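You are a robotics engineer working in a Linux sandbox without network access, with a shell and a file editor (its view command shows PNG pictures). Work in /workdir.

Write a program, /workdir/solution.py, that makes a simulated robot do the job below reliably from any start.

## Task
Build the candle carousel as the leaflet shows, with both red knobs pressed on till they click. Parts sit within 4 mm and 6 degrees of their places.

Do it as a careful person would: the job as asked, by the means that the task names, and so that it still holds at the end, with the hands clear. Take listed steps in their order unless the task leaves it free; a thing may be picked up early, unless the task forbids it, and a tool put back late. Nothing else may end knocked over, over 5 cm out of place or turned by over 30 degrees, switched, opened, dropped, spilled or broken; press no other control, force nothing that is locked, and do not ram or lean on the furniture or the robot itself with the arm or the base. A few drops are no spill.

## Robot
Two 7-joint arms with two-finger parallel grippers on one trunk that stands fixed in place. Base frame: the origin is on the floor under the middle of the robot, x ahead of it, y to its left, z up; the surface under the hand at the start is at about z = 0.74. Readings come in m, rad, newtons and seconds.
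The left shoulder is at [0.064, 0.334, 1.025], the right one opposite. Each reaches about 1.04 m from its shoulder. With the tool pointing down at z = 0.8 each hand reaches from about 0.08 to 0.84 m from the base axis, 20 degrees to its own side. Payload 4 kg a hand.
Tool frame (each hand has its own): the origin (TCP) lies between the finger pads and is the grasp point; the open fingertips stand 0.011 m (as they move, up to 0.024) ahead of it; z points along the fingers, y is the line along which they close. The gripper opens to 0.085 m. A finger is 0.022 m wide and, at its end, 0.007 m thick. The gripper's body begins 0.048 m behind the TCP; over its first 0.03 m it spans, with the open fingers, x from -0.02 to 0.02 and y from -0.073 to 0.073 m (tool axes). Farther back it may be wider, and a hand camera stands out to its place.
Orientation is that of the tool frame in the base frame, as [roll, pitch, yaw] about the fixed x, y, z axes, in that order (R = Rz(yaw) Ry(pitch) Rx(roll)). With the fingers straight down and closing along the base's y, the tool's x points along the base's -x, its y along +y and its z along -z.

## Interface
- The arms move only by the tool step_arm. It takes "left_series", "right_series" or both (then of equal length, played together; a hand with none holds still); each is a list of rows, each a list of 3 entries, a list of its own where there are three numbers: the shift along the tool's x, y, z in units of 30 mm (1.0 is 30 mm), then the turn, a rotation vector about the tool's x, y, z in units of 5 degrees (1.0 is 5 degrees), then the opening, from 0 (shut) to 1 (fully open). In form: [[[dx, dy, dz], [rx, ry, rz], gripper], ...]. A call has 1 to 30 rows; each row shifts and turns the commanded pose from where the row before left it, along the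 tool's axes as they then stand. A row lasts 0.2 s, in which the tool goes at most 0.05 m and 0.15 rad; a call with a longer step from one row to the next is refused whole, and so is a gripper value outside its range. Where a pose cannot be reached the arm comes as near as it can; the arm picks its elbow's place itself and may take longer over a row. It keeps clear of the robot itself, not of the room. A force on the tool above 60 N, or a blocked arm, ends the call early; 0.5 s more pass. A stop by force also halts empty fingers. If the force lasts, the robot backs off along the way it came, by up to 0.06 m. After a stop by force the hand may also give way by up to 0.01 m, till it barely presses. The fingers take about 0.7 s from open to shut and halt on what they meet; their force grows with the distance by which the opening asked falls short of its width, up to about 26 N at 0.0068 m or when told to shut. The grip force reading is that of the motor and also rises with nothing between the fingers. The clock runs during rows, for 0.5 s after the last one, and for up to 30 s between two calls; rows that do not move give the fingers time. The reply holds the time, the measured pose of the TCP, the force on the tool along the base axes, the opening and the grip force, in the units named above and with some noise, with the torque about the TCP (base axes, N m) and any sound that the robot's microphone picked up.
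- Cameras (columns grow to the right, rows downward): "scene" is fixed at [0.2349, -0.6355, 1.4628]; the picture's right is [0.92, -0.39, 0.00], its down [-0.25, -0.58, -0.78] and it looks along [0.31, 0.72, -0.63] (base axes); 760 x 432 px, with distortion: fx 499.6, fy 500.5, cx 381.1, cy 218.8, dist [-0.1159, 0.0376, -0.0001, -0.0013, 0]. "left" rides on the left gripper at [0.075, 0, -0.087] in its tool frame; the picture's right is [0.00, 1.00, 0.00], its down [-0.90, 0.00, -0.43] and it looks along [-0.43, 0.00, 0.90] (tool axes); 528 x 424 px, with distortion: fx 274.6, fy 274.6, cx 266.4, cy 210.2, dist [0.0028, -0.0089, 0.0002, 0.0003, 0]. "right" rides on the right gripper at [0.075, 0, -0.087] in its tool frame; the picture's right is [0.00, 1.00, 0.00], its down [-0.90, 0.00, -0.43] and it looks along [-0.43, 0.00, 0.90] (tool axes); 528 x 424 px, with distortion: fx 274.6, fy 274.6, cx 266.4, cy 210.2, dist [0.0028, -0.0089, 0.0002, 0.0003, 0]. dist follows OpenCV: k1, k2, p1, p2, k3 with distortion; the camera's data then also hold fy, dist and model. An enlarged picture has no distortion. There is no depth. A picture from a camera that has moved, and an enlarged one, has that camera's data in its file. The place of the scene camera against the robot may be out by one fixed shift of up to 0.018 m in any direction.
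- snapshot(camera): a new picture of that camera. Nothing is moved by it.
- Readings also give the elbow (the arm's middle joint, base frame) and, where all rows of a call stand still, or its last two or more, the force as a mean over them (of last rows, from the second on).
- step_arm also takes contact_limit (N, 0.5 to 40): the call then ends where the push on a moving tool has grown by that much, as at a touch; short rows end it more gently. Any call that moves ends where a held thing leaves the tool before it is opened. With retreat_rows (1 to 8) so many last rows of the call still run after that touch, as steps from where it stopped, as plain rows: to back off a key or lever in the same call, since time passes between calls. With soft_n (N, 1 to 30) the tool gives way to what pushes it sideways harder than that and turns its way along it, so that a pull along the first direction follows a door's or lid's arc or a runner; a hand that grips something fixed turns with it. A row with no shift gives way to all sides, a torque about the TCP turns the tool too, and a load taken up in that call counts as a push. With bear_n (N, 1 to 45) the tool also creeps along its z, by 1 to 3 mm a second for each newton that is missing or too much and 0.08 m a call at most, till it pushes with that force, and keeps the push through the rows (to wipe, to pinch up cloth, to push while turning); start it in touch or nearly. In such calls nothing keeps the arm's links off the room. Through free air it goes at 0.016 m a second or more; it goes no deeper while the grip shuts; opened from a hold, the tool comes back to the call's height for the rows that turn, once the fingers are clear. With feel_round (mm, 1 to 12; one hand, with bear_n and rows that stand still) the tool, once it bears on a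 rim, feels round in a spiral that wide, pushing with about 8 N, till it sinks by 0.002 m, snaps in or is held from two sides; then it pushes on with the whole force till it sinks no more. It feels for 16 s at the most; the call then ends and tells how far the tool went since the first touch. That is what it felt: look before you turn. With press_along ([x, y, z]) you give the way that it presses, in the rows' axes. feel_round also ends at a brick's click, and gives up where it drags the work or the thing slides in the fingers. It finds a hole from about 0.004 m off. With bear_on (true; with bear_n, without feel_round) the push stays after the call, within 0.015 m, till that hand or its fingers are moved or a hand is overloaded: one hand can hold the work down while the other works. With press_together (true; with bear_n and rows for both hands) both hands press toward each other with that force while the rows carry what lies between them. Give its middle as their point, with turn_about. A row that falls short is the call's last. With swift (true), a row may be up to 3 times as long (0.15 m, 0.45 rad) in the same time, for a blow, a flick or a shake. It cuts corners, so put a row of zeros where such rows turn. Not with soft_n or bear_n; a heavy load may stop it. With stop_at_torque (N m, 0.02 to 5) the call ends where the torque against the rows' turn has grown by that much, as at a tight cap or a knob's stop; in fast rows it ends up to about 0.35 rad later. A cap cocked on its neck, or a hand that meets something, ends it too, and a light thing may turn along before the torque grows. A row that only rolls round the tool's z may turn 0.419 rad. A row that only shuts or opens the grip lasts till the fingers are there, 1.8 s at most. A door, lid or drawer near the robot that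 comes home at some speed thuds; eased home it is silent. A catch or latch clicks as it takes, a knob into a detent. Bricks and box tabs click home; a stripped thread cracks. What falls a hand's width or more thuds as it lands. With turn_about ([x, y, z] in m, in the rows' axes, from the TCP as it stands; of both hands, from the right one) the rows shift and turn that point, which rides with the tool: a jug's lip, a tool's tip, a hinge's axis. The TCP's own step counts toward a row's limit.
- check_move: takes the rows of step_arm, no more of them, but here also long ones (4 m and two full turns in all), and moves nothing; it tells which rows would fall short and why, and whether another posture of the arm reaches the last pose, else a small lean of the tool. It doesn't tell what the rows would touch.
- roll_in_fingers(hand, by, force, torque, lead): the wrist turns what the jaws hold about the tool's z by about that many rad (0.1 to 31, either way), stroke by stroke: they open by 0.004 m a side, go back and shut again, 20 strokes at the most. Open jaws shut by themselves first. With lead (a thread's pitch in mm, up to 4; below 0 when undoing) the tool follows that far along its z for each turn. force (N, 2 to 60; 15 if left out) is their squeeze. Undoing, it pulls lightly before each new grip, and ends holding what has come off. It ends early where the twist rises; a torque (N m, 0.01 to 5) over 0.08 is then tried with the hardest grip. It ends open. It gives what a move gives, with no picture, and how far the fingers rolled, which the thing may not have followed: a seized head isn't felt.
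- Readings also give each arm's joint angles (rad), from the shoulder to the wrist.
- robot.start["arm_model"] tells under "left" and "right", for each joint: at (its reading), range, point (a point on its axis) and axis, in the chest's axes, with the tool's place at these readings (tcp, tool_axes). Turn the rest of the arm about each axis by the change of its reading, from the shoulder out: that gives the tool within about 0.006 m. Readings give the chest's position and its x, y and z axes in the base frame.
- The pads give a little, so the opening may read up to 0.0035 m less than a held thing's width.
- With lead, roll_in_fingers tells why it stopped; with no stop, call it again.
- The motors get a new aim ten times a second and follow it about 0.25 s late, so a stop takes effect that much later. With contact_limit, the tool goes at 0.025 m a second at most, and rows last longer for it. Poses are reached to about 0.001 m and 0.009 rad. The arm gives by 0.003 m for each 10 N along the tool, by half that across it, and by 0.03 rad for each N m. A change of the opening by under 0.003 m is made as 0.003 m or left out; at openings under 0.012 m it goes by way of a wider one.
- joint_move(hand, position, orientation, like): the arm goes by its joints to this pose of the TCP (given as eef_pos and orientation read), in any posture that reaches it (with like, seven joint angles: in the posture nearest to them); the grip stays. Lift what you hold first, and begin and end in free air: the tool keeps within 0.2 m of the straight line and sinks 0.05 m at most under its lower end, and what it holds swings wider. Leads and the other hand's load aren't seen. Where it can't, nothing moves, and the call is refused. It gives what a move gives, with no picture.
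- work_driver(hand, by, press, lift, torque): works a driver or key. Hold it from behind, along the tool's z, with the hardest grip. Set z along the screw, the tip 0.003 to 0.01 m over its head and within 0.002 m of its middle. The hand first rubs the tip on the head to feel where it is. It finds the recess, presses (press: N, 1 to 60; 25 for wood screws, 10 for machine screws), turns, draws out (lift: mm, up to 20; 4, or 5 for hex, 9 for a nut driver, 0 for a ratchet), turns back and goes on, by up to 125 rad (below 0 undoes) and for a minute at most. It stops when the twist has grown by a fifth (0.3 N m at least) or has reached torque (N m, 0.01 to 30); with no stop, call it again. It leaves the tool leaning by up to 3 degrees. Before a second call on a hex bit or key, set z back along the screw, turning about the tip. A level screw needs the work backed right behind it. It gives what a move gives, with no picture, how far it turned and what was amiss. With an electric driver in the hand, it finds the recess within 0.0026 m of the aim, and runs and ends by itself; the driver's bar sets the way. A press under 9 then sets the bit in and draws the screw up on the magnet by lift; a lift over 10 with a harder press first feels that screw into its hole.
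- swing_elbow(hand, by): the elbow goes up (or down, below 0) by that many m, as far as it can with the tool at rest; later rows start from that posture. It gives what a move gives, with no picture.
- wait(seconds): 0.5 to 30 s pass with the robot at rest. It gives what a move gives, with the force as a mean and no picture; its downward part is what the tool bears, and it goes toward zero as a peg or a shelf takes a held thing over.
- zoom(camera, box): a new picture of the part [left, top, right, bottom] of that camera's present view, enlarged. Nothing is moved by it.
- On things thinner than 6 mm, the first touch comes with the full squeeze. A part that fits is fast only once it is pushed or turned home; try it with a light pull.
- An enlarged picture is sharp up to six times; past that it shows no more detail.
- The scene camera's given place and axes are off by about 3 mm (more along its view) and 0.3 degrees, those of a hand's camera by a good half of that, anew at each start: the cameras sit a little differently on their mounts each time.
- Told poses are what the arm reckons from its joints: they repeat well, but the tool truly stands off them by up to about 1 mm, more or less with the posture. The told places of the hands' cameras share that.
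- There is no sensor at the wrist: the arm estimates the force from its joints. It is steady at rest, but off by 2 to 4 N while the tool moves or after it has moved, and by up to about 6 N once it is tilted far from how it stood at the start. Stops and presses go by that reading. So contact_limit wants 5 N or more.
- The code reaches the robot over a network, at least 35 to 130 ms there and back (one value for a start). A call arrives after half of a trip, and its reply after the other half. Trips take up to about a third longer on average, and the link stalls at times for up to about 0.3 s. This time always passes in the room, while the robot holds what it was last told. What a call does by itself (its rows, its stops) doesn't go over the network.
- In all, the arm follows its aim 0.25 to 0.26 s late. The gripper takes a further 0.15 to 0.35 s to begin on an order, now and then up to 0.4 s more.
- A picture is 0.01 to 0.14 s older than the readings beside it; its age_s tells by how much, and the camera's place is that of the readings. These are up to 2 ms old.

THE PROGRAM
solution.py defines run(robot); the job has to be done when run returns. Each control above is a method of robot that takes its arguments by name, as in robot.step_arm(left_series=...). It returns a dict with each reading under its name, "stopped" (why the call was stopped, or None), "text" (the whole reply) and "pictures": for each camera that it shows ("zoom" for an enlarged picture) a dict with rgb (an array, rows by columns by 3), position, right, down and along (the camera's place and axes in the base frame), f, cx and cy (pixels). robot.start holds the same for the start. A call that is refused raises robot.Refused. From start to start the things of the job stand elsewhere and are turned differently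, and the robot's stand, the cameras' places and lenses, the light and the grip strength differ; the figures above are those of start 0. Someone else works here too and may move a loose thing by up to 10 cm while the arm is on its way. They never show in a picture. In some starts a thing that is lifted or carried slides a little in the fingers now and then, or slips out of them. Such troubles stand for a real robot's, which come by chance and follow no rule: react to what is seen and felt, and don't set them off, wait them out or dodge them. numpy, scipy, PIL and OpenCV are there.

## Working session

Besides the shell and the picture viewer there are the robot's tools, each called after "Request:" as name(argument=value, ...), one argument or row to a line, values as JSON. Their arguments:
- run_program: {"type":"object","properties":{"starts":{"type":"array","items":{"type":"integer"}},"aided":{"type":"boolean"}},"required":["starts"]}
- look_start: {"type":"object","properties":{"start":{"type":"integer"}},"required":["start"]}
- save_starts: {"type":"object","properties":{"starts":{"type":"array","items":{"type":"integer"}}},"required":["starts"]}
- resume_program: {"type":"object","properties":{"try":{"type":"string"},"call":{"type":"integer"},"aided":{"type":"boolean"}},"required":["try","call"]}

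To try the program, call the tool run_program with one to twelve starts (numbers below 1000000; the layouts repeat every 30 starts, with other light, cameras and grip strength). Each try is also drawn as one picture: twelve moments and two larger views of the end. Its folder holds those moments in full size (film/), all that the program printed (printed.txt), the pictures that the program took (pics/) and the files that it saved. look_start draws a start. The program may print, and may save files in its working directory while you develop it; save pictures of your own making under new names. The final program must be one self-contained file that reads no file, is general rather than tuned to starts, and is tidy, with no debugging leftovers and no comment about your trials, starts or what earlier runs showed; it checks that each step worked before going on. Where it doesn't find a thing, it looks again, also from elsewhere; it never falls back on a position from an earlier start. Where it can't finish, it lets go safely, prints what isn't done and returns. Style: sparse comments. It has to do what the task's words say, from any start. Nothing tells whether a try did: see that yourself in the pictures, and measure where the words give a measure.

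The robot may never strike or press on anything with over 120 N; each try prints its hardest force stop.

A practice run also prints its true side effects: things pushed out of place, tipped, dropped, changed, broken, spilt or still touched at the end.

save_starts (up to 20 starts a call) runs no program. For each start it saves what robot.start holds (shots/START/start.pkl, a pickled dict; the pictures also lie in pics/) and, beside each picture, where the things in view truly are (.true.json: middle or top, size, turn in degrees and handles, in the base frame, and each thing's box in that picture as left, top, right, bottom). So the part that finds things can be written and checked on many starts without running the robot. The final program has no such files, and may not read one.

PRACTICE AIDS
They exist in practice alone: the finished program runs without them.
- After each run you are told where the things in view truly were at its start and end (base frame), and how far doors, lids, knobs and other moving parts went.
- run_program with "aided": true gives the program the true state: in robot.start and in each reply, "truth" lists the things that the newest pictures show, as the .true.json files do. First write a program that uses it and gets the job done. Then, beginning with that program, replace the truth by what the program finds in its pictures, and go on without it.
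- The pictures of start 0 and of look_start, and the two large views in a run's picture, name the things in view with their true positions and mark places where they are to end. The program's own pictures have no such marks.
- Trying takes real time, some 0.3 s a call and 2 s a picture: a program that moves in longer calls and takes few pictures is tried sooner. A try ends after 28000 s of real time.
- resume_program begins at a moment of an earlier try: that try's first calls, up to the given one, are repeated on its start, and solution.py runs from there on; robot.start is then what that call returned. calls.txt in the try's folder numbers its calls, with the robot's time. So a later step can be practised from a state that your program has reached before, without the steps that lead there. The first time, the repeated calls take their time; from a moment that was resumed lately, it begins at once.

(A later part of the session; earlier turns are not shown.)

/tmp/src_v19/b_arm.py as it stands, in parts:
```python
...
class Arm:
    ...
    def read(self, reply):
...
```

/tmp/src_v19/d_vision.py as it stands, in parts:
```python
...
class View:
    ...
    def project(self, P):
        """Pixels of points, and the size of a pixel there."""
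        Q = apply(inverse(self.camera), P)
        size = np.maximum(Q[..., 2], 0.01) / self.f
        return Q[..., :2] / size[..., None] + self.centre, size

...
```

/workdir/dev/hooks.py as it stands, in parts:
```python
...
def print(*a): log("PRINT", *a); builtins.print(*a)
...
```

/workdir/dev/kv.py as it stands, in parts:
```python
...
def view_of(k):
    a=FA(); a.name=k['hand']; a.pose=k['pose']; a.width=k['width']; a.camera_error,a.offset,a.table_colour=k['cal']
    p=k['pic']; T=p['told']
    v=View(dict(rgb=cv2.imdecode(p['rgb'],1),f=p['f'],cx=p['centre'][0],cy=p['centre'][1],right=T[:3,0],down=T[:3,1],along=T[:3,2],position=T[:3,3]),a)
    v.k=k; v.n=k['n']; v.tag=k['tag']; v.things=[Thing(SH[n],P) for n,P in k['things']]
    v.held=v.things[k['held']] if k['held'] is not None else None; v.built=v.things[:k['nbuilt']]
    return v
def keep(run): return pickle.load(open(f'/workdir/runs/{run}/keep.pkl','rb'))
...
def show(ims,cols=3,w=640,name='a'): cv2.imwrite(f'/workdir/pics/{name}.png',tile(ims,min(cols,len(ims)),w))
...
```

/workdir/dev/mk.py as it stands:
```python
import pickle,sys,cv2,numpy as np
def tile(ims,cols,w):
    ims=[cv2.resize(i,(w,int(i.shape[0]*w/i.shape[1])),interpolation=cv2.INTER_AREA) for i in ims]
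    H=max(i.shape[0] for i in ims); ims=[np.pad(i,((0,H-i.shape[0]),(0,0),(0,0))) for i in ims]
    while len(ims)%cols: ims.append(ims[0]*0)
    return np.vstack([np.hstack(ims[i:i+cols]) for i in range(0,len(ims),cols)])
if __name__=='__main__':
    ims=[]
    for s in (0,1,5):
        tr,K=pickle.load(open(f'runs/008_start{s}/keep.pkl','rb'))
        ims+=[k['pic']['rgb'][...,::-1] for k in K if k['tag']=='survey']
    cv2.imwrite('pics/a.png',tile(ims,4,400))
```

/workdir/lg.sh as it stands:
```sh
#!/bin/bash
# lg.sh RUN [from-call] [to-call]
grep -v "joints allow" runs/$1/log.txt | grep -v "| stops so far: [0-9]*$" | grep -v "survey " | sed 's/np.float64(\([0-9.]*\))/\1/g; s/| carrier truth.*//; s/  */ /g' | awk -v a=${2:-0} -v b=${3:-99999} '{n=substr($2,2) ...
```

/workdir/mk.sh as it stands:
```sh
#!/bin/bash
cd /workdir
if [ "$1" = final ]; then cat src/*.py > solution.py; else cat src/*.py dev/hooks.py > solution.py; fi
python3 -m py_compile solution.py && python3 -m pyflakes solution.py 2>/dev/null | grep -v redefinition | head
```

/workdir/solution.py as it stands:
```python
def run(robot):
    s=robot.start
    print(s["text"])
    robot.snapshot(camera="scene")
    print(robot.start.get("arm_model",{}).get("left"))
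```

Request:
resume_program(
  try="022_start47",
  call=208,
  aided=true,
)

```text
start 47: the program ran to its end; ended at 504 s after 1 calls; force stops 1, the hardest at 67 N; side effects: none; picture: runs/023_start47/film.png
truly, at the start (base frame, m): carousel base middle [0.636, 0.07, 0.753], turned -87.0 degrees; carousel turntable middle [0.562, -0.133, 0.827], turned -156.0 degrees; turned fir tree middle [0.444, 0.144, 0.771], turned 76.0 degrees; turned snowman middle [0.49, -0.287, 0.769], turned 166.0 degrees; carousel pillar middle [0.653, -0.255, 0.825], turned -90.0 degrees; carousel pillar middle [0.652, -0.315, 0.825], turned -90.0 degrees; carousel bridge middle [0.468, 0.293, 0.745], turned -77.0 degrees; carousel fan middle [0.642, 0.307, 0.765], turned 166.0 degrees; carousel tealight middle [0.465, 0.047, 0.748], turned 88.0 degrees; carousel tealight middle [0.575, -0.263, 0.748], turned -64.0 degrees; ball knob middle [0.463, -0.036, 0.751], turned -174.0 degrees; ball knob middle [0.675, -0.4, 0.751], turned -149.0 degrees; spindle block middle [0.653, -0.225, 0.751], turned -90.0 degrees
truly, at the end (base frame, m): carousel base middle [0.636, 0.07, 0.753], turned -87.0 degrees; carousel turntable middle [0.636, 0.07, 0.84], turned -117.0 degrees; turned fir tree middle [0.444, 0.144, 0.771], turned 76.0 degrees; turned snowman middle [0.595, 0.073, 0.804], turned -119.0 degrees; carousel pillar middle [0.653, -0.255, 0.825], turned -90.0 degrees; carousel pillar middle [0.652, -0.315, 0.825], turned -90.0 degrees; carousel bridge middle [0.468, 0.293, 0.745], turned -77.0 degrees; carousel fan middle [0.642, 0.307, 0.765], turned 166.0 degrees; carousel tealight middle [0.465, 0.047, 0.748], turned 88.0 degrees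; carousel tealight middle [0.575, -0.263, 0.748], turned -64.0 degrees; ball knob middle [0.463, -0.036, 0.751], turned -174.0 degrees; ball knob middle [0.675, -0.4, 0.751], turned -149.0 degrees; spindle block middle [0.653, -0.225, 0.751], turned -90.0 degrees
truly, parts that move: brown pizza box right back ear turns from 90 (shut) to 0 (open) degrees: 0 at the start, 0 to 0 on the way, 0 at the end
clock: 503.7
left_eef_pos: [0.3952, 0.6542, 0.9977]
left_orientation: [-3.116, -0.162, 1.468]
left_force: [0.4, 0.9, -1.9]
left_torque: [-0.17, 0.03, -0.06]
left_width: 0.0849
left_grasp_force: 0.0
left_joint angles: [-0.272, 0.374, 0.578, 1.621, -0.091, 1.091, -0.625]
left_elbow: [0.2091, 0.3789, 1.4152]
right_eef_pos: [0.43, -0.4594, 1.0294]
right_orientation: [3.14, -0.005, -0.002]
right_force: [-0.2, 1.9, -1.0]
right_torque: [-0.37, -0.08, 0.05]
right_width: 0.0849
right_grasp_force: 0.1
right_joint angles: [-0.459, 0.225, -0.145, 1.66, 0.033, 1.255, 0.304]
right_elbow: [0.1408, -0.3759, 1.4349]
left joints allow a turn about the tool's z of: [4.014, -3.316]
chest position: [-0.0002, 0.0005, 1.0247]
chest axes: [[1.0, 0.0005, 0.0], [-0.0005, 1.0, -0.0001], [0.0, 0.0001, 1.0]]
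stops so far: 1, the hardest at 67 N
stopped in row 28 (left hand): the force on the tool passed its limit at 67 N (the readings are from after the stop); the commanded pose is now the measured one
{'at': [0.12531, 0.36669, -0.53826, 1.46922, 0.18902, 1.35699, 2.46894], 'range': [[-3.05433, 3.05433], [-2.19911, 2.19911], [-3.05433, 3.05433], [0.03491, 2.53073], [-3.05433, 3.05433], [-2.04204, 2.04204], [-3.05433, 3.05433]], 'point': [[0.06, 0.33, -0.1284], [0.0607, 0.3353, 0.0], [0.1363, 0.3322, 0.1964], [0.2074, 0.3178, 0.394], [0.3628, 0.1855, 0.3511], [0.4436, 0.1207, 0.3286], [0.4436, 0.1205, 0.1612]], 'axis': [[0.0, 0.0, -1.0], [0.125, 0.9922, 0.0], [0.3557, -0.0448, 0.9335], [0.5821, 0.7921, -0.1838], [0.7635, -0.6102, -0.2115], [0.6243, 0.7812, -0.0001], [0.0005, -0.0005, -1.0]], 'slides': [False, False, False, False, False, False, False], 'tcp': [0.4436, 0.1204, 0.0191], 'tool_axes': [[-1.0, 0.0016, -0.0005], [0.0016, 1.0, -0.0005], [0.0005, -0.0005, -1.0]]}
```

```bash
cd /workdir && ./mk.sh; W=200 ./lg.sh 022_start48 90 | grep -v "built check\|plan block" | awk '{k=$3 $4 $5; if (k!=p || $3!="plan") print; p=k}' | head -100; ls runs/022_start48/pics | tail -5
```

```text
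 208.9 #90 jaws 0.0 -> 6.0 grip 41.6 dF [0.1 0. 0.1]
 218.1 #93 jaws 28.0 -> 28.0 grip 0.0 dF [-0.1 0.1 -0.2]
 221.2 #96 read_spin 0.94 truth d[-2.4 -3. -1. ] tilt 0.0/0 yaw -58/122
 221.2 #96 SPUN 390 truth d[-2.4 -3. -1. ] tilt 0.0/0 yaw -58/122
 232.3 #101 confirm snowman 0.88 moved [ 1.2 -0.8 0. ] 0.0 deg truth d[-1.4 -2.8 0. ] tilt 0.0/0 yaw -108/-108
 236.4 #103 creep False off [ 0.4 -0.1 -0.5] dF [ 0.5 0.6 -0.5]
 237.7 #104 creep False off [ 0.5 -0.1 -0.2] dF [-0.9 0.4 -0.6]
 238.9 #105 jaws 0.0 -> 26.0 grip 43.5 dF [ 0. 0. -0.1]
 241.8 #107 DROP near 88 mm, height 23
 245.3 #108 reply step_arm fake drop | FAKE left the tool
 245.3 #108 ! drive the snowman has slipped out of the fingers 
 245.3 #108 ! lower the snowman has slipped out of the fingers 
 245.3 #108 ! seat the snowman has slipped out of the fingers 
 245.3 #108 PRINT the snowman has slipped out of the fingers; going at it again
 297.5 #142 read_spin 0.94 truth d[-2.5 -2.8 -1. ] tilt 0.0/0 yaw -58/122
 297.5 #142 locate snowman 13 sure 0.57 (array([555.3, -28.6, 773.5]), 'truth d[-2.3 -2.7 0.4] tilt 90.4/91 yaw 27/-154')
 344.6 #157 locate snowman 5 sure 0.53 (array([555.2, -28.7, 773.7]), 'truth d[-2.4 -2.8 0.7] tilt 90.2/91 yaw 27/-154')
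 344.6 #157 SURVEY changed: [] views 44
 353.5 #160 confirm turntable 0.99 moved [ 0.4 -0. 0.1] 0.2 deg truth d[-2.1 -2.8 -0.9] tilt 0.1/0 yaw -59/122
 353.5 #160 plan snowman right tilt -60 cost 0.70 goal 0 w21 cpu 0.4
 353.5 #160 plan snowman left tilt -45 cost 1.32 goal 4 w21 cpu 0.2
 366.3 #165 confirm snowman 0.9 moved [0.4 0.1 0. ] 0.2 deg truth d[-2. -2.7 0.8] tilt 90.1/91 yaw 27/-154
 369.6 #167 creep False off [ 0.3 0.3 -0.6] dF [1.2 0.9 0.9]
 370.8 #168 creep False off [ 0.2 -0.1 0.1] dF [-0.8 -0.7 1.5]
 372.1 #169 jaws 0.0 -> 20.9 grip 44.1 dF [-0.9 0.2 0.1]
 381.1 #174 measure snowman [0.89, 0.89] in hand [ 0.5 -0.1 0.4] [0.6 0. 0.6] carrier [0. 0. 0.] 0.0 off seat [-1. 0.7 22.5] truth d[-2.6 -2.3 0.5] tilt 0.8/1 yaw -30/-101 | carrier 
 382.6 #176 measure snowman [0.89, 0.89] in hand [ 0.1 0.3 -0.2] [-0.1 0.1 -0.1] carrier [0. 0. 0.] 0.0 off seat [-0.3 -0.3 7.6] truth d[-2.3 -2.3 -0.4] tilt 0.1/0 yaw -30/-101 | carrier 
 384.6 #178 creep False off [0.4 0.5 0.9] dF [-1.1 1.6 1.3]
 385.7 #179 jaws 30.0 -> 30.0 grip 0.0 dF [0.1 0. 0. ]
 388.6 #182 confirm snowman 0.88 moved [0.4 0.4 0. ] 0.0 deg truth d[-2.6 -2.6 0. ] tilt 0.0/0 yaw -30/-100
 388.6 #182 RELAY snowman True
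 388.6 #182 PRINT the snowman had to be righted; going at it again
 398.2 #185 STRAIGHTENED left [ 0.6 1.3 1.3 1.1 -0.4 1.3 -1.6] [ 0. 0.2 0.1 1.5 -0. 1.4 0. ]
 404.6 #189 confirm turntable 0.98 moved [ 0.3 -0. -0.1] 0.1 deg truth d[-2. -2.9 -1. ] tilt 0.1/0 yaw -58/122
 413.5 #194 confirm snowman 0.91 moved [-0.6 0.4 0. ] 0.0 deg truth d[-3.2 -2.3 0. ] tilt 0.0/0 yaw -30/-100
 413.5 #194 nose truth d[-3.2 -2.3 0. ] tilt 0.0/0 yaw -100/-100
 413.5 #194 plan snowman left tilt -0 cost 0.00 goal 0 w27 cpu 0.0
 413.5 #194 plan turntable left tilt -0 cost 0.18 goal 0 w6 cpu 0.0
 426.8 #199 creep False off [-0. 0.4 0.2] dF [-0.7 0.9 -1.8]
 427.9 #200 creep False off [ 0.2 0.2 -0.3] dF [-1.3 2.3 0.9]
 429.4 #201 jaws 0.0 -> 6.0 grip 42.4 dF [ 0.3 -0.3 -0.4]
 435.9 #203 jaws 28.0 -> 28.0 grip 0.1 dF [ 0. 0.2 -0.2]
 438.8 #206 read_spin 0.95 truth d[-2.5 -2.8 -1. ] tilt 0.0/0 yaw -178/2
 438.8 #206 SPUN 268 truth d[-2.5 -2.8 -1. ] tilt 0.0/0 yaw -178/2
 453.2 #211 confirm snowman 0.9 moved [ 1.4 -0.7 -0. ] 0.0 deg truth d[-1.8 -3. 0. ] tilt 0.0/0 yaw -100/-100
 457.4 #213 creep False off [ 0.4 0.4 -0.4] dF [-0.2 -0.9 3.5]
 458.7 #214 creep False off [ 0.5 0.1 -0.3] dF [ 1.1 0.7 -0.7]
 459.8 #215 jaws 0.0 -> 26.0 grip 43.7 dF [0. 0.1 0.3]
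 467.3 #219 measure snowman [0.9, 0.9, 0.87, 0.88] in hand [ 0.1 0.1 -0.7] [ 0.5 -1.1 -0.3] carrier [ 0. -0.4 0.3] -0.1 off seat [-0.8 0.6 28.3] truth d[-2.7 -3.2 0.2] tilt 1.0/0 yaw -178/-178 
 468.9 #221 measure snowman [0.9, 0.9, 0.85, 0.8] in hand [-0.1 0.2 0.1] [-0.2 -0.1 0.1] carrier [ 0.1 -0. -0.1] 0.1 off seat [ 0.1 -0.4 13.6] truth d[-3.2 -3.5 0.3] tilt 0.4/1 yaw -178/-178 
 472.0 #223 creep False off [ 0.1 -0.2 0.2] dF [-0.4 0.1 0. ]
 473.1 #224 jaws 40.0 -> 40.5 grip 0.1 dF [-0.2 -0.1 -0.8]
 476.2 #227 confirm snowman 0.86 moved [0.2 0.5 0.6] 0.4 deg truth d[-2.9 -2.7 0.3] tilt 0.4/0 yaw -178/-178
 483.3 #231 confirm snowman 0.88 moved [0.1 0.3 0. ] 0.0 deg truth d[-2.8 -2.4 0.3] tilt 0.4/0 yaw -178/-178
 483.3 #231 nose truth d[-2.8 -2.4 0.3] tilt 0.4/0 yaw -176/-178
 483.3 #231 SEATED snowman
 483.3 #231 plan tree right tilt -0 cost 0.00 goal 0 w24 cpu 0.0
 483.3 #231 SPUN -91 truth d[-2.1 -3.3 -0.8] tilt 0.1/0 yaw -178/2
 497.6 #237 confirm tree 0.91 moved [0.7 1. 0. ] 0.0 deg truth d[-2.7 -1.3 0. ] tilt 0.0/0 yaw 0/98
 501.5 #239 creep False off [-0.4 -0.4 -0.9] dF [ 1.3 -0.8 -1.4]
 502.6 #240 creep False off [-0.2 -0.2 -0.2] dF [-0.8 1.2 1.1]
 503.9 #241 jaws 0.0 -> 23.7 grip 44.2 dF [ 0.4 -0.1 0. ]
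 511.7 #246 measure tree [0.84, 0.84, 0.82, 0.83] in hand [-0. 0. -0.9] [ 0.1 -0.8 -0. ] carrier [-0.1 1.2 0. ] -0.1 off seat [ 0.6 -1.4 28.9] truth d[-2.7 -1.9 0.6] tilt 0.8/0 yaw 32/129 
 513.3 #248 measure tree [0.88, 0.86, 0.82, 0.81] in hand [-0.3 -0.1 -0.1] [-0. -0.9 0. ] carrier [ 0.2 0.3 -0.1] -0.1 off seat [ 0.4 0.4 13.5] truth d[-2.7 -1.8 0.2] tilt 1.0/0 yaw 32/129 
 516.4 #250 creep False off [-0. -0.1 0.9] dF [-1.6 -0.7 1.9]
 517.5 #251 jaws 37.0 -> 37.2 grip 0.1 dF [ 0.8 1.1 -1.2]
 520.6 #254 confirm tree 0.9 moved [-0.2 -0.5 0.3] 0.4 deg truth d[-3.3 -2.3 0. ] tilt 0.6/0 yaw 32/129
 520.6 #254 SEATED tree
 520.6 #254 plan turntable left tilt -0 cost 0.15 goal 0 w6 cpu 0.0
 535.1 #260 creep False off [ 0.3 0.1 -0.6] dF [1.5 2.7 1.5]
 536.5 #261 creep False off [-0.2 0.7 0. ] dF [-2.1 0.2 -0.9]
 537.6 #262 jaws 0.0 -> 6.0 grip 42.3 dF [ 0.2 -1.4 -0.8]
 543.3 #264 jaws 28.0 -> 28.0 grip 0.0 dF [ 0. 0. -0.1]
 546.3 #267 read_spin 0.86 truth d[-2.5 -2.3 -0.8] tilt 0.0/0 yaw -87/94
 546.3 #267 SPUN 0 truth d[-2.5 -2.3 -0.8] tilt 0.0/0 yaw -87/94
 546.3 #267 plan tealight right tilt -0 cost 0.00 goal 0 w38 cpu 0.0
 559.8 #273 confirm tealight 0.76 moved [-0.3 0.7 0. ] 0.0 deg truth d[-3.1 -1.9 0. ] tilt 0.0/0 yaw -0/158
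 562.5 #275 creep False off [-0.4 0.3 -0.3] dF [1.5 1.3 1.1]
 563.6 #276 creep False off [-0.3 0.3 -0.3] dF [ 0.1 -2.2 -1.2]
 564.8 #277 jaws 34.5 -> 37.2 grip 10.2 dF [0.1 0. 0.1]
 567.6 #279 DROP near 57 mm, height 25
 570.8 #280 reply step_arm fake drop | FAKE left the tool
 570.8 #280 ! drive the tealight has slipped out of the fingers 
 570.8 #280 ! lower the tealight has slipped out of the fingers 
 570.8 #280 ! seat the tealight has slipped out of the fingers 
 570.8 #280 PRINT the tealight has slipped out of the fingers; going at it again
 613.6 #310 read_spin 0.81 truth d[-2.6 -2.8 -0.9] tilt 0.0/0 yaw -87/94
 613.6 #310 locate tealight 13 sure 0.68 (array([549.1, -89.3, 756. ]), 'truth d[-2.9 -2.3 0. ] tilt 0.0/0 yaw 0/-179')
 656.7 #326 locate tealight 5 sure 0.70 (array([548.9, -89.3, 756. ]), 'truth d[-3.1 -2.3 0. ] tilt 0.0/0 yaw 0/-179')
 656.7 #326 locate knob 13 sure 0.76 (array([ 454.8, -423.2, 751.7]), 'truth d[-3.2 -2.3 0.3] tilt 22.5/0 yaw -0/-121')
 674.9 #334 ! drive the right hand finds no free way 
 687.7 #338 locate knob 4 sure 0.81 (array([ 454.3, -423.4, 751.7]), 'truth d[-3.6 -2.4 0.3] tilt 3.4/0 yaw 142/-121')
 687.7 #338 SURVEY changed: [] views 85
 687.7 #338 SPUN 0 truth d[-2.6 -2.8 -0.9] tilt 0.0/0 yaw -87/94
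 687.7 #338 plan tealight left tilt -0 cost 0.00 goal 0 w38 cpu 0.1
 705.6 #343 confirm tealight 0.78 moved [0.7 0.3 0. ] 0.0 deg truth d[-2.4 -2. 0. ] tilt 0.0/0 yaw 0/-179
 708.3 #345 creep False off [ 0.2 -0.2 0.6] dF [0.1 1.4 1.7]
 709.4 #346 creep False off [-0. -0.2 0.1] dF [ 0.7 -0.8 0.1]
 710.5 #347 jaws 34.5 -> 37.2 grip 7.0 dF [ 0. -0.1 0. ]
 715.9 #352 measure tealight [0.9, 0.9, 0.91] in hand [ 0.5 -0.4 -0.4] [ 0. -0.7 -0. ] carrier [ 0.4 -0. 0.2] -0.1 off seat [-0.4 -0.7 27.9] truth d[-2.7 -2.8 0.2] tilt 0.8/0 yaw 3/-175 
517_zoom.png
521_zoom.json
521_zoom.png
524_zoom.json
524_zoom.png
```

```bash
cd /workdir && W=200 ./lg.sh 022_start48 352 | grep -v "built check\|plan block" | awk '{k=$3 $4 $5; if (k!=p || $3!="plan") print; p=k}' | head -60; ls runs/022_start48/pics | grep png | tail -24 | tr '\n' ' '; W=200 ./lg.sh 022_start60 | grep "DROP\|SURVEY\|locate\|LEAN\|RELAY\|PRINT" | head -40
```

```text
 715.9 #352 measure tealight [0.9, 0.9, 0.91] in hand [ 0.5 -0.4 -0.4] [ 0. -0.7 -0. ] carrier [ 0.4 -0. 0.2] -0.1 off seat [-0.4 -0.7 27.9] truth d[-2.7 -2.8 0.2] tilt 0.8/0 yaw 3/-175 
 717.5 #354 measure tealight [0.87, 0.87, 0.87] in hand [ 0.3 0.2 -0.7] [-0. 0.3 0. ] carrier [0.1 0.1 0.2] -0.1 off seat [ 0.2 -0.4 13.4] truth d[-3. -3.4 0.9] tilt 0.1/0 yaw 3/-175 
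 720.1 #356 creep False off [-0.5 -0.4 0.2] dF [-0.7 -0.6 0.5]
 721.2 #357 jaws 51.0 -> 50.8 grip 0.0 dF [ 0. -0.1 0.1]
 723.9 #360 confirm tealight 0.92 moved [ 0.3 0.3 -0.3] 0.7 deg truth d[-1.8 -2.7 0.2] tilt 0.7/0 yaw 3/-174
 723.9 #360 SEATED tealight
 723.9 #360 SPUN 0 truth d[-2.1 -2.7 -0.6] tilt 0.0/0 yaw -87/94
 723.9 #360 plan tealight left tilt -0 cost 0.00 goal 0 w38 cpu 0.0
 723.9 #360 plan tealight right tilt 15 cost 0.06 goal 5 w38 cpu 0.6
 739.3 #366 confirm tealight 0.87 moved [ 0.8 -0.6 0. ] 0.0 deg truth d[-1.8 -3. 0. ] tilt 0.0/0 yaw -0/32
 742.0 #368 creep False off [-0.1 0.4 -0.6] dF [ 1.7 -0.2 3. ]
 743.3 #369 creep False off [0.1 0.4 0.7] dF [ 0. -1. -1.1]
 744.6 #370 jaws 34.5 -> 37.7 grip 10.5 dF [0.2 0.1 0.2]
 747.7 #372 DROP near 74 mm, height 22
 750.2 #373 reply step_arm fake drop | FAKE left the tool
 750.2 #373 ! drive the tealight has slipped out of the fingers 
 750.2 #373 ! lower the tealight has slipped out of the fingers 
 750.2 #373 ! seat the tealight has slipped out of the fingers 
 750.2 #373 PRINT the tealight has slipped out of the fingers; going at it again
 794.5 #404 read_spin 0.81 truth d[-2.7 -2.7 -0.7] tilt 0.0/0 yaw -87/94
 794.5 #404 locate tealight 13 sure 0.20 (array([ 749.4, -550.8, 756. ]), 'truth d[ 186.4 -517.8 -20. ] tilt 0.0/0 yaw 0/-174')
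 840.6 #419 locate tealight 5 sure 0.12 (array([ 726.5, -623.3, 770.8]), 'truth d[ 164.1 -590. -5.2] tilt 4.9/0 yaw -8/-174')
 840.6 #419 locate tealight 13 sure 0.17 (array([ 462.1, -550.6, 756. ]), 'truth d[-100.9 -517.6 -20. ] tilt 0.0/0 yaw -0/-174')
 873.5 #428 ! drive the right hand finds no free way 
 882.3 #432 locate tealight 4 sure 0.19 (array([ 396.6, -533.9, 773.3]), 'truth d[-171.5 -504.4 0.2] tilt 50.6/0 yaw 13/-174')
 882.3 #432 locate tealight 13 sure 0.17 (array([ 734. , -550.6, 756. ]), 'truth d[ 171. -517.6 -20. ] tilt 0.0/0 yaw -0/-174')
 923.8 #445 locate tealight 5 sure 0.17 (array([ 675.5, -541.7, 804.1]), 'truth d[ 112. -516. 33.] tilt 67.4/0 yaw 9/-174')
 953.8 #462 locate tealight 21 sure 0.53 (array([778.7, -29.7, 756. ]), 'truth d[216.4 -3.3 -16.4] tilt 56.7/0 yaw 47/-174')
 995.9 #478 locate tealight 5 sure 0.31 (array([796.3, -94.5, 767.7]), 'truth d[238.1 -67.7 -1.7] tilt 79.8/0 yaw -153/-174')
 995.9 #478 SURVEY changed: [] views 130
 995.9 #478 SPUN 0 truth d[-2.7 -2.7 -0.7] tilt 0.0/0 yaw -87/94
 995.9 #478 plan tealight None cpu 0.2
459_zoom.png 462_zoom.png 465_zoom.png 469_zoom.png 472_zoom.png 476_zoom.png 478_zoom.png 480_zoom.png 483_zoom.png 487_zoom.png 490_zoom.png 494_zoom.png 495_zoom.png 497_zoom.png 498_zoom.png 502_zoom.png 503_zoom.png 506_zoom.png 507_zoom.png 512_zoom.png 514_zoom.png 517_zoom.png 521_zoom.png 524_zoom.png  0.0 #0 DROPS ['turntable', 'knob']
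 105.7 #58 SURVEY changed: [] views 18
 156.2 #69 DROP near 52 mm, height 33
 159.8 #70 PRINT the turntable has slipped out of the fingers; going at it again
 210.5 #103 locate turntable 13 sure 0.46 (array([638.5, 189.1, 787. ]), 'truth d[-2.4 1.1 -0.1] tilt 20.6/21 yaw -170/-170')
 266.9 #117 locate turntable 5 sure 0.39 (array([638.3, 189. , 786.6]), 'truth d[-2.5 0.9 -0.4] tilt 20.6/21 yaw -170/-170')
 266.9 #117 SURVEY changed: [] views 37
 377.5 #167 RELAY snowman True
 377.5 #167 PRINT the snowman had to be set down anew; going at it again
 450.7 #203 PRINT the snowman has slipped out of the fingers; going at it again
 504.1 #238 locate snowman 13 sure 0.46 (array([572. , 39.3, 759. ]), 'truth d[-2. 0.3 -0. ] tilt 0.0/0 yaw 0/-50')
 559.1 #253 locate snowman 5 sure 0.39 (array([571.8, 39.2, 759. ]), 'truth d[-2.2 0.2 -0. ] tilt 0.0/0 yaw -0/-50')
 559.1 #253 SURVEY changed: [] views 69
 950.7 #459 LEAN 0.70 truth d[-1.8 1.2 0.3] tilt 12.7/0 yaw 118/-23
 972.5 #468 DROP near 58 mm, height 12
 976.4 #469 PRINT the knob has slipped out of the fingers; going at it again
1026.9 #502 locate knob 13 sure 0.39 (array([616.9, 253.5, 770.5]), 'truth d[-2.4 1.3 0.6] tilt 108.7/108 yaw 128/-73')
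1076.1 #516 locate knob 5 sure 0.44 (array([616.2, 252.3, 773. ]), 'truth d[-2.7 0.4 2.6] tilt 17.8/108 yaw 149/-73')
1076.1 #516 SURVEY changed: [] views 126
1115.5 #531 LEAN 0.67 truth d[-2.2 1. 1.7] tilt 0.0/108 yaw 0/-73
1115.5 #531 PRINT there is no way to take hold of the knob; going at it again
1187.6 #563 SURVEY changed: [('knob', '[621.2 255.2 763.1] 39')] views 144
1226.4 #576 LEAN 0.67 truth d[-4.2 0.3 1.5] tilt 68.9/108 yaw -162/-73
1226.4 #576 PRINT there is no way to take hold of the knob; going at it again
1298.2 #610 SURVEY changed: [] views 162
1339.3 #626 LEAN 0.69 truth d[-2.2 0.9 2.1] tilt 0.0/108 yaw -0/-73
1339.3 #626 PRINT there is no way to take hold of the knob; going at it again
1415.9 #657 SURVEY changed: [('knob', '[621.2 255.6 763.6] 42')] views 180
1461.4 #670 LEAN 0.69 truth d[-2.1 1. 1.8] tilt 0.0/108 yaw -0/-73
1461.4 #670 PRINT there is no way to take hold of the knob; going at it again
1538.7 #703 locate knob 13 sure 0.41 (array([614.7, 252. , 771.5]), 'truth d[-4.1 0.2 1.3] tilt 49.3/108 yaw 138/-73')
1591.5 #719 locate knob 5 sure 0.42 (array([617.1, 252.6, 772.2]), 'truth d[-1.9 0.7 1.8] tilt 6.4/108 yaw 14/-73')
1591.5 #719 SURVEY changed: [] views 203
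1630.4 #733 LEAN 0.73 truth d[-2.2 1.4 1. ] tilt 108.1/108 yaw -158/-73
1630.4 #733 PRINT there is no way to take hold of the knob; going at it again
1721.0 #769 locate knob 13 sure 0.43 (array([614.7, 252.1, 771.7]), 'truth d[-4.1 0.3 1.4] tilt 45.9/108 yaw 138/-73')
1774.8 #781 locate knob 5 sure 0.45 (array([616.6, 253. , 772.3]), 'truth d[-2.4 1. 1.9] tilt 7.1/108 yaw 61/-73')
1774.8 #781 SURVEY changed: [('knob', '[617.9 253.2 761.4] 7')] views 226
1816.1 #796 LEAN 0.67 truth d[-1.8 0.9 1.5] tilt 0.0/108 yaw -0/-73
1816.1 #796 PRINT there is no way to take hold of the knob; going at it again
```

```bash
cd /workdir/dev && ls ../runs/022_start48/pics | grep zoom.png | sed -n '58,80p' | tr '\n' ' '; python3 - <<'E'
from kv import *
import glob,json
fs=sorted(glob.glob('/workdir/runs/022_start48/pics/*zoom.png'))
print(len(fs)); print(open(fs[-1][:-3]+'json').read()[:600])
ims=[cv2.imread(f) for f in fs[-48:-35]]
for im,f in zip(ims,fs[-48:-35]): cv2.putText(im,f[-12:-9],(8,24),0,0.8,(0,255,255),2)
show(ims,5,380)
vs=[view_of(k) for k in keep('022_start60') if 516<k['n']<=531]
ims=[]
for v in vs:
    u=(v.project(np.array([0.617,0.253,0.771]))[0]).astype(int); r=60
    im=cv2.copyMakeBorder(v.rgb[...,::-1],r,r,r,r,0); ims.append(cv2.resize(im[u[1]:u[1]+2*r,u[0]:u[0]+2*r],(380,380),interpolation=cv2.INTER_CUBIC))
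show(ims+[cv2.resize(v.rgb[...,::-1],(380,380)) for v in vs],5,380,'b')
E
```

```text
270_zoom.png 280_zoom.png 282_zoom.png 288_zoom.png 302_zoom.png 309_zoom.png 320_zoom.png 321_zoom.png 324_zoom.png 325_zoom.png 329_zoom.png 330_zoom.png 334_zoom.png 335_zoom.png 337_zoom.png 339_zoom.png 342_zoom.png 345_zoom.png 347_zoom.png 353_zoom.png 355_zoom.png 357_zoom.png 361_zoom.png 130
{"position": [0.7323, -0.1941, 1.0808], "right": [-0.8401, -0.5424, 0.0006], "down": [-0.4667, 0.7232, 0.5092], "along": [-0.2766, 0.4275, -0.8607], "f": 1589.6, "cx": 894.8, "cy": 546.6, "age_s": 0.035}
```

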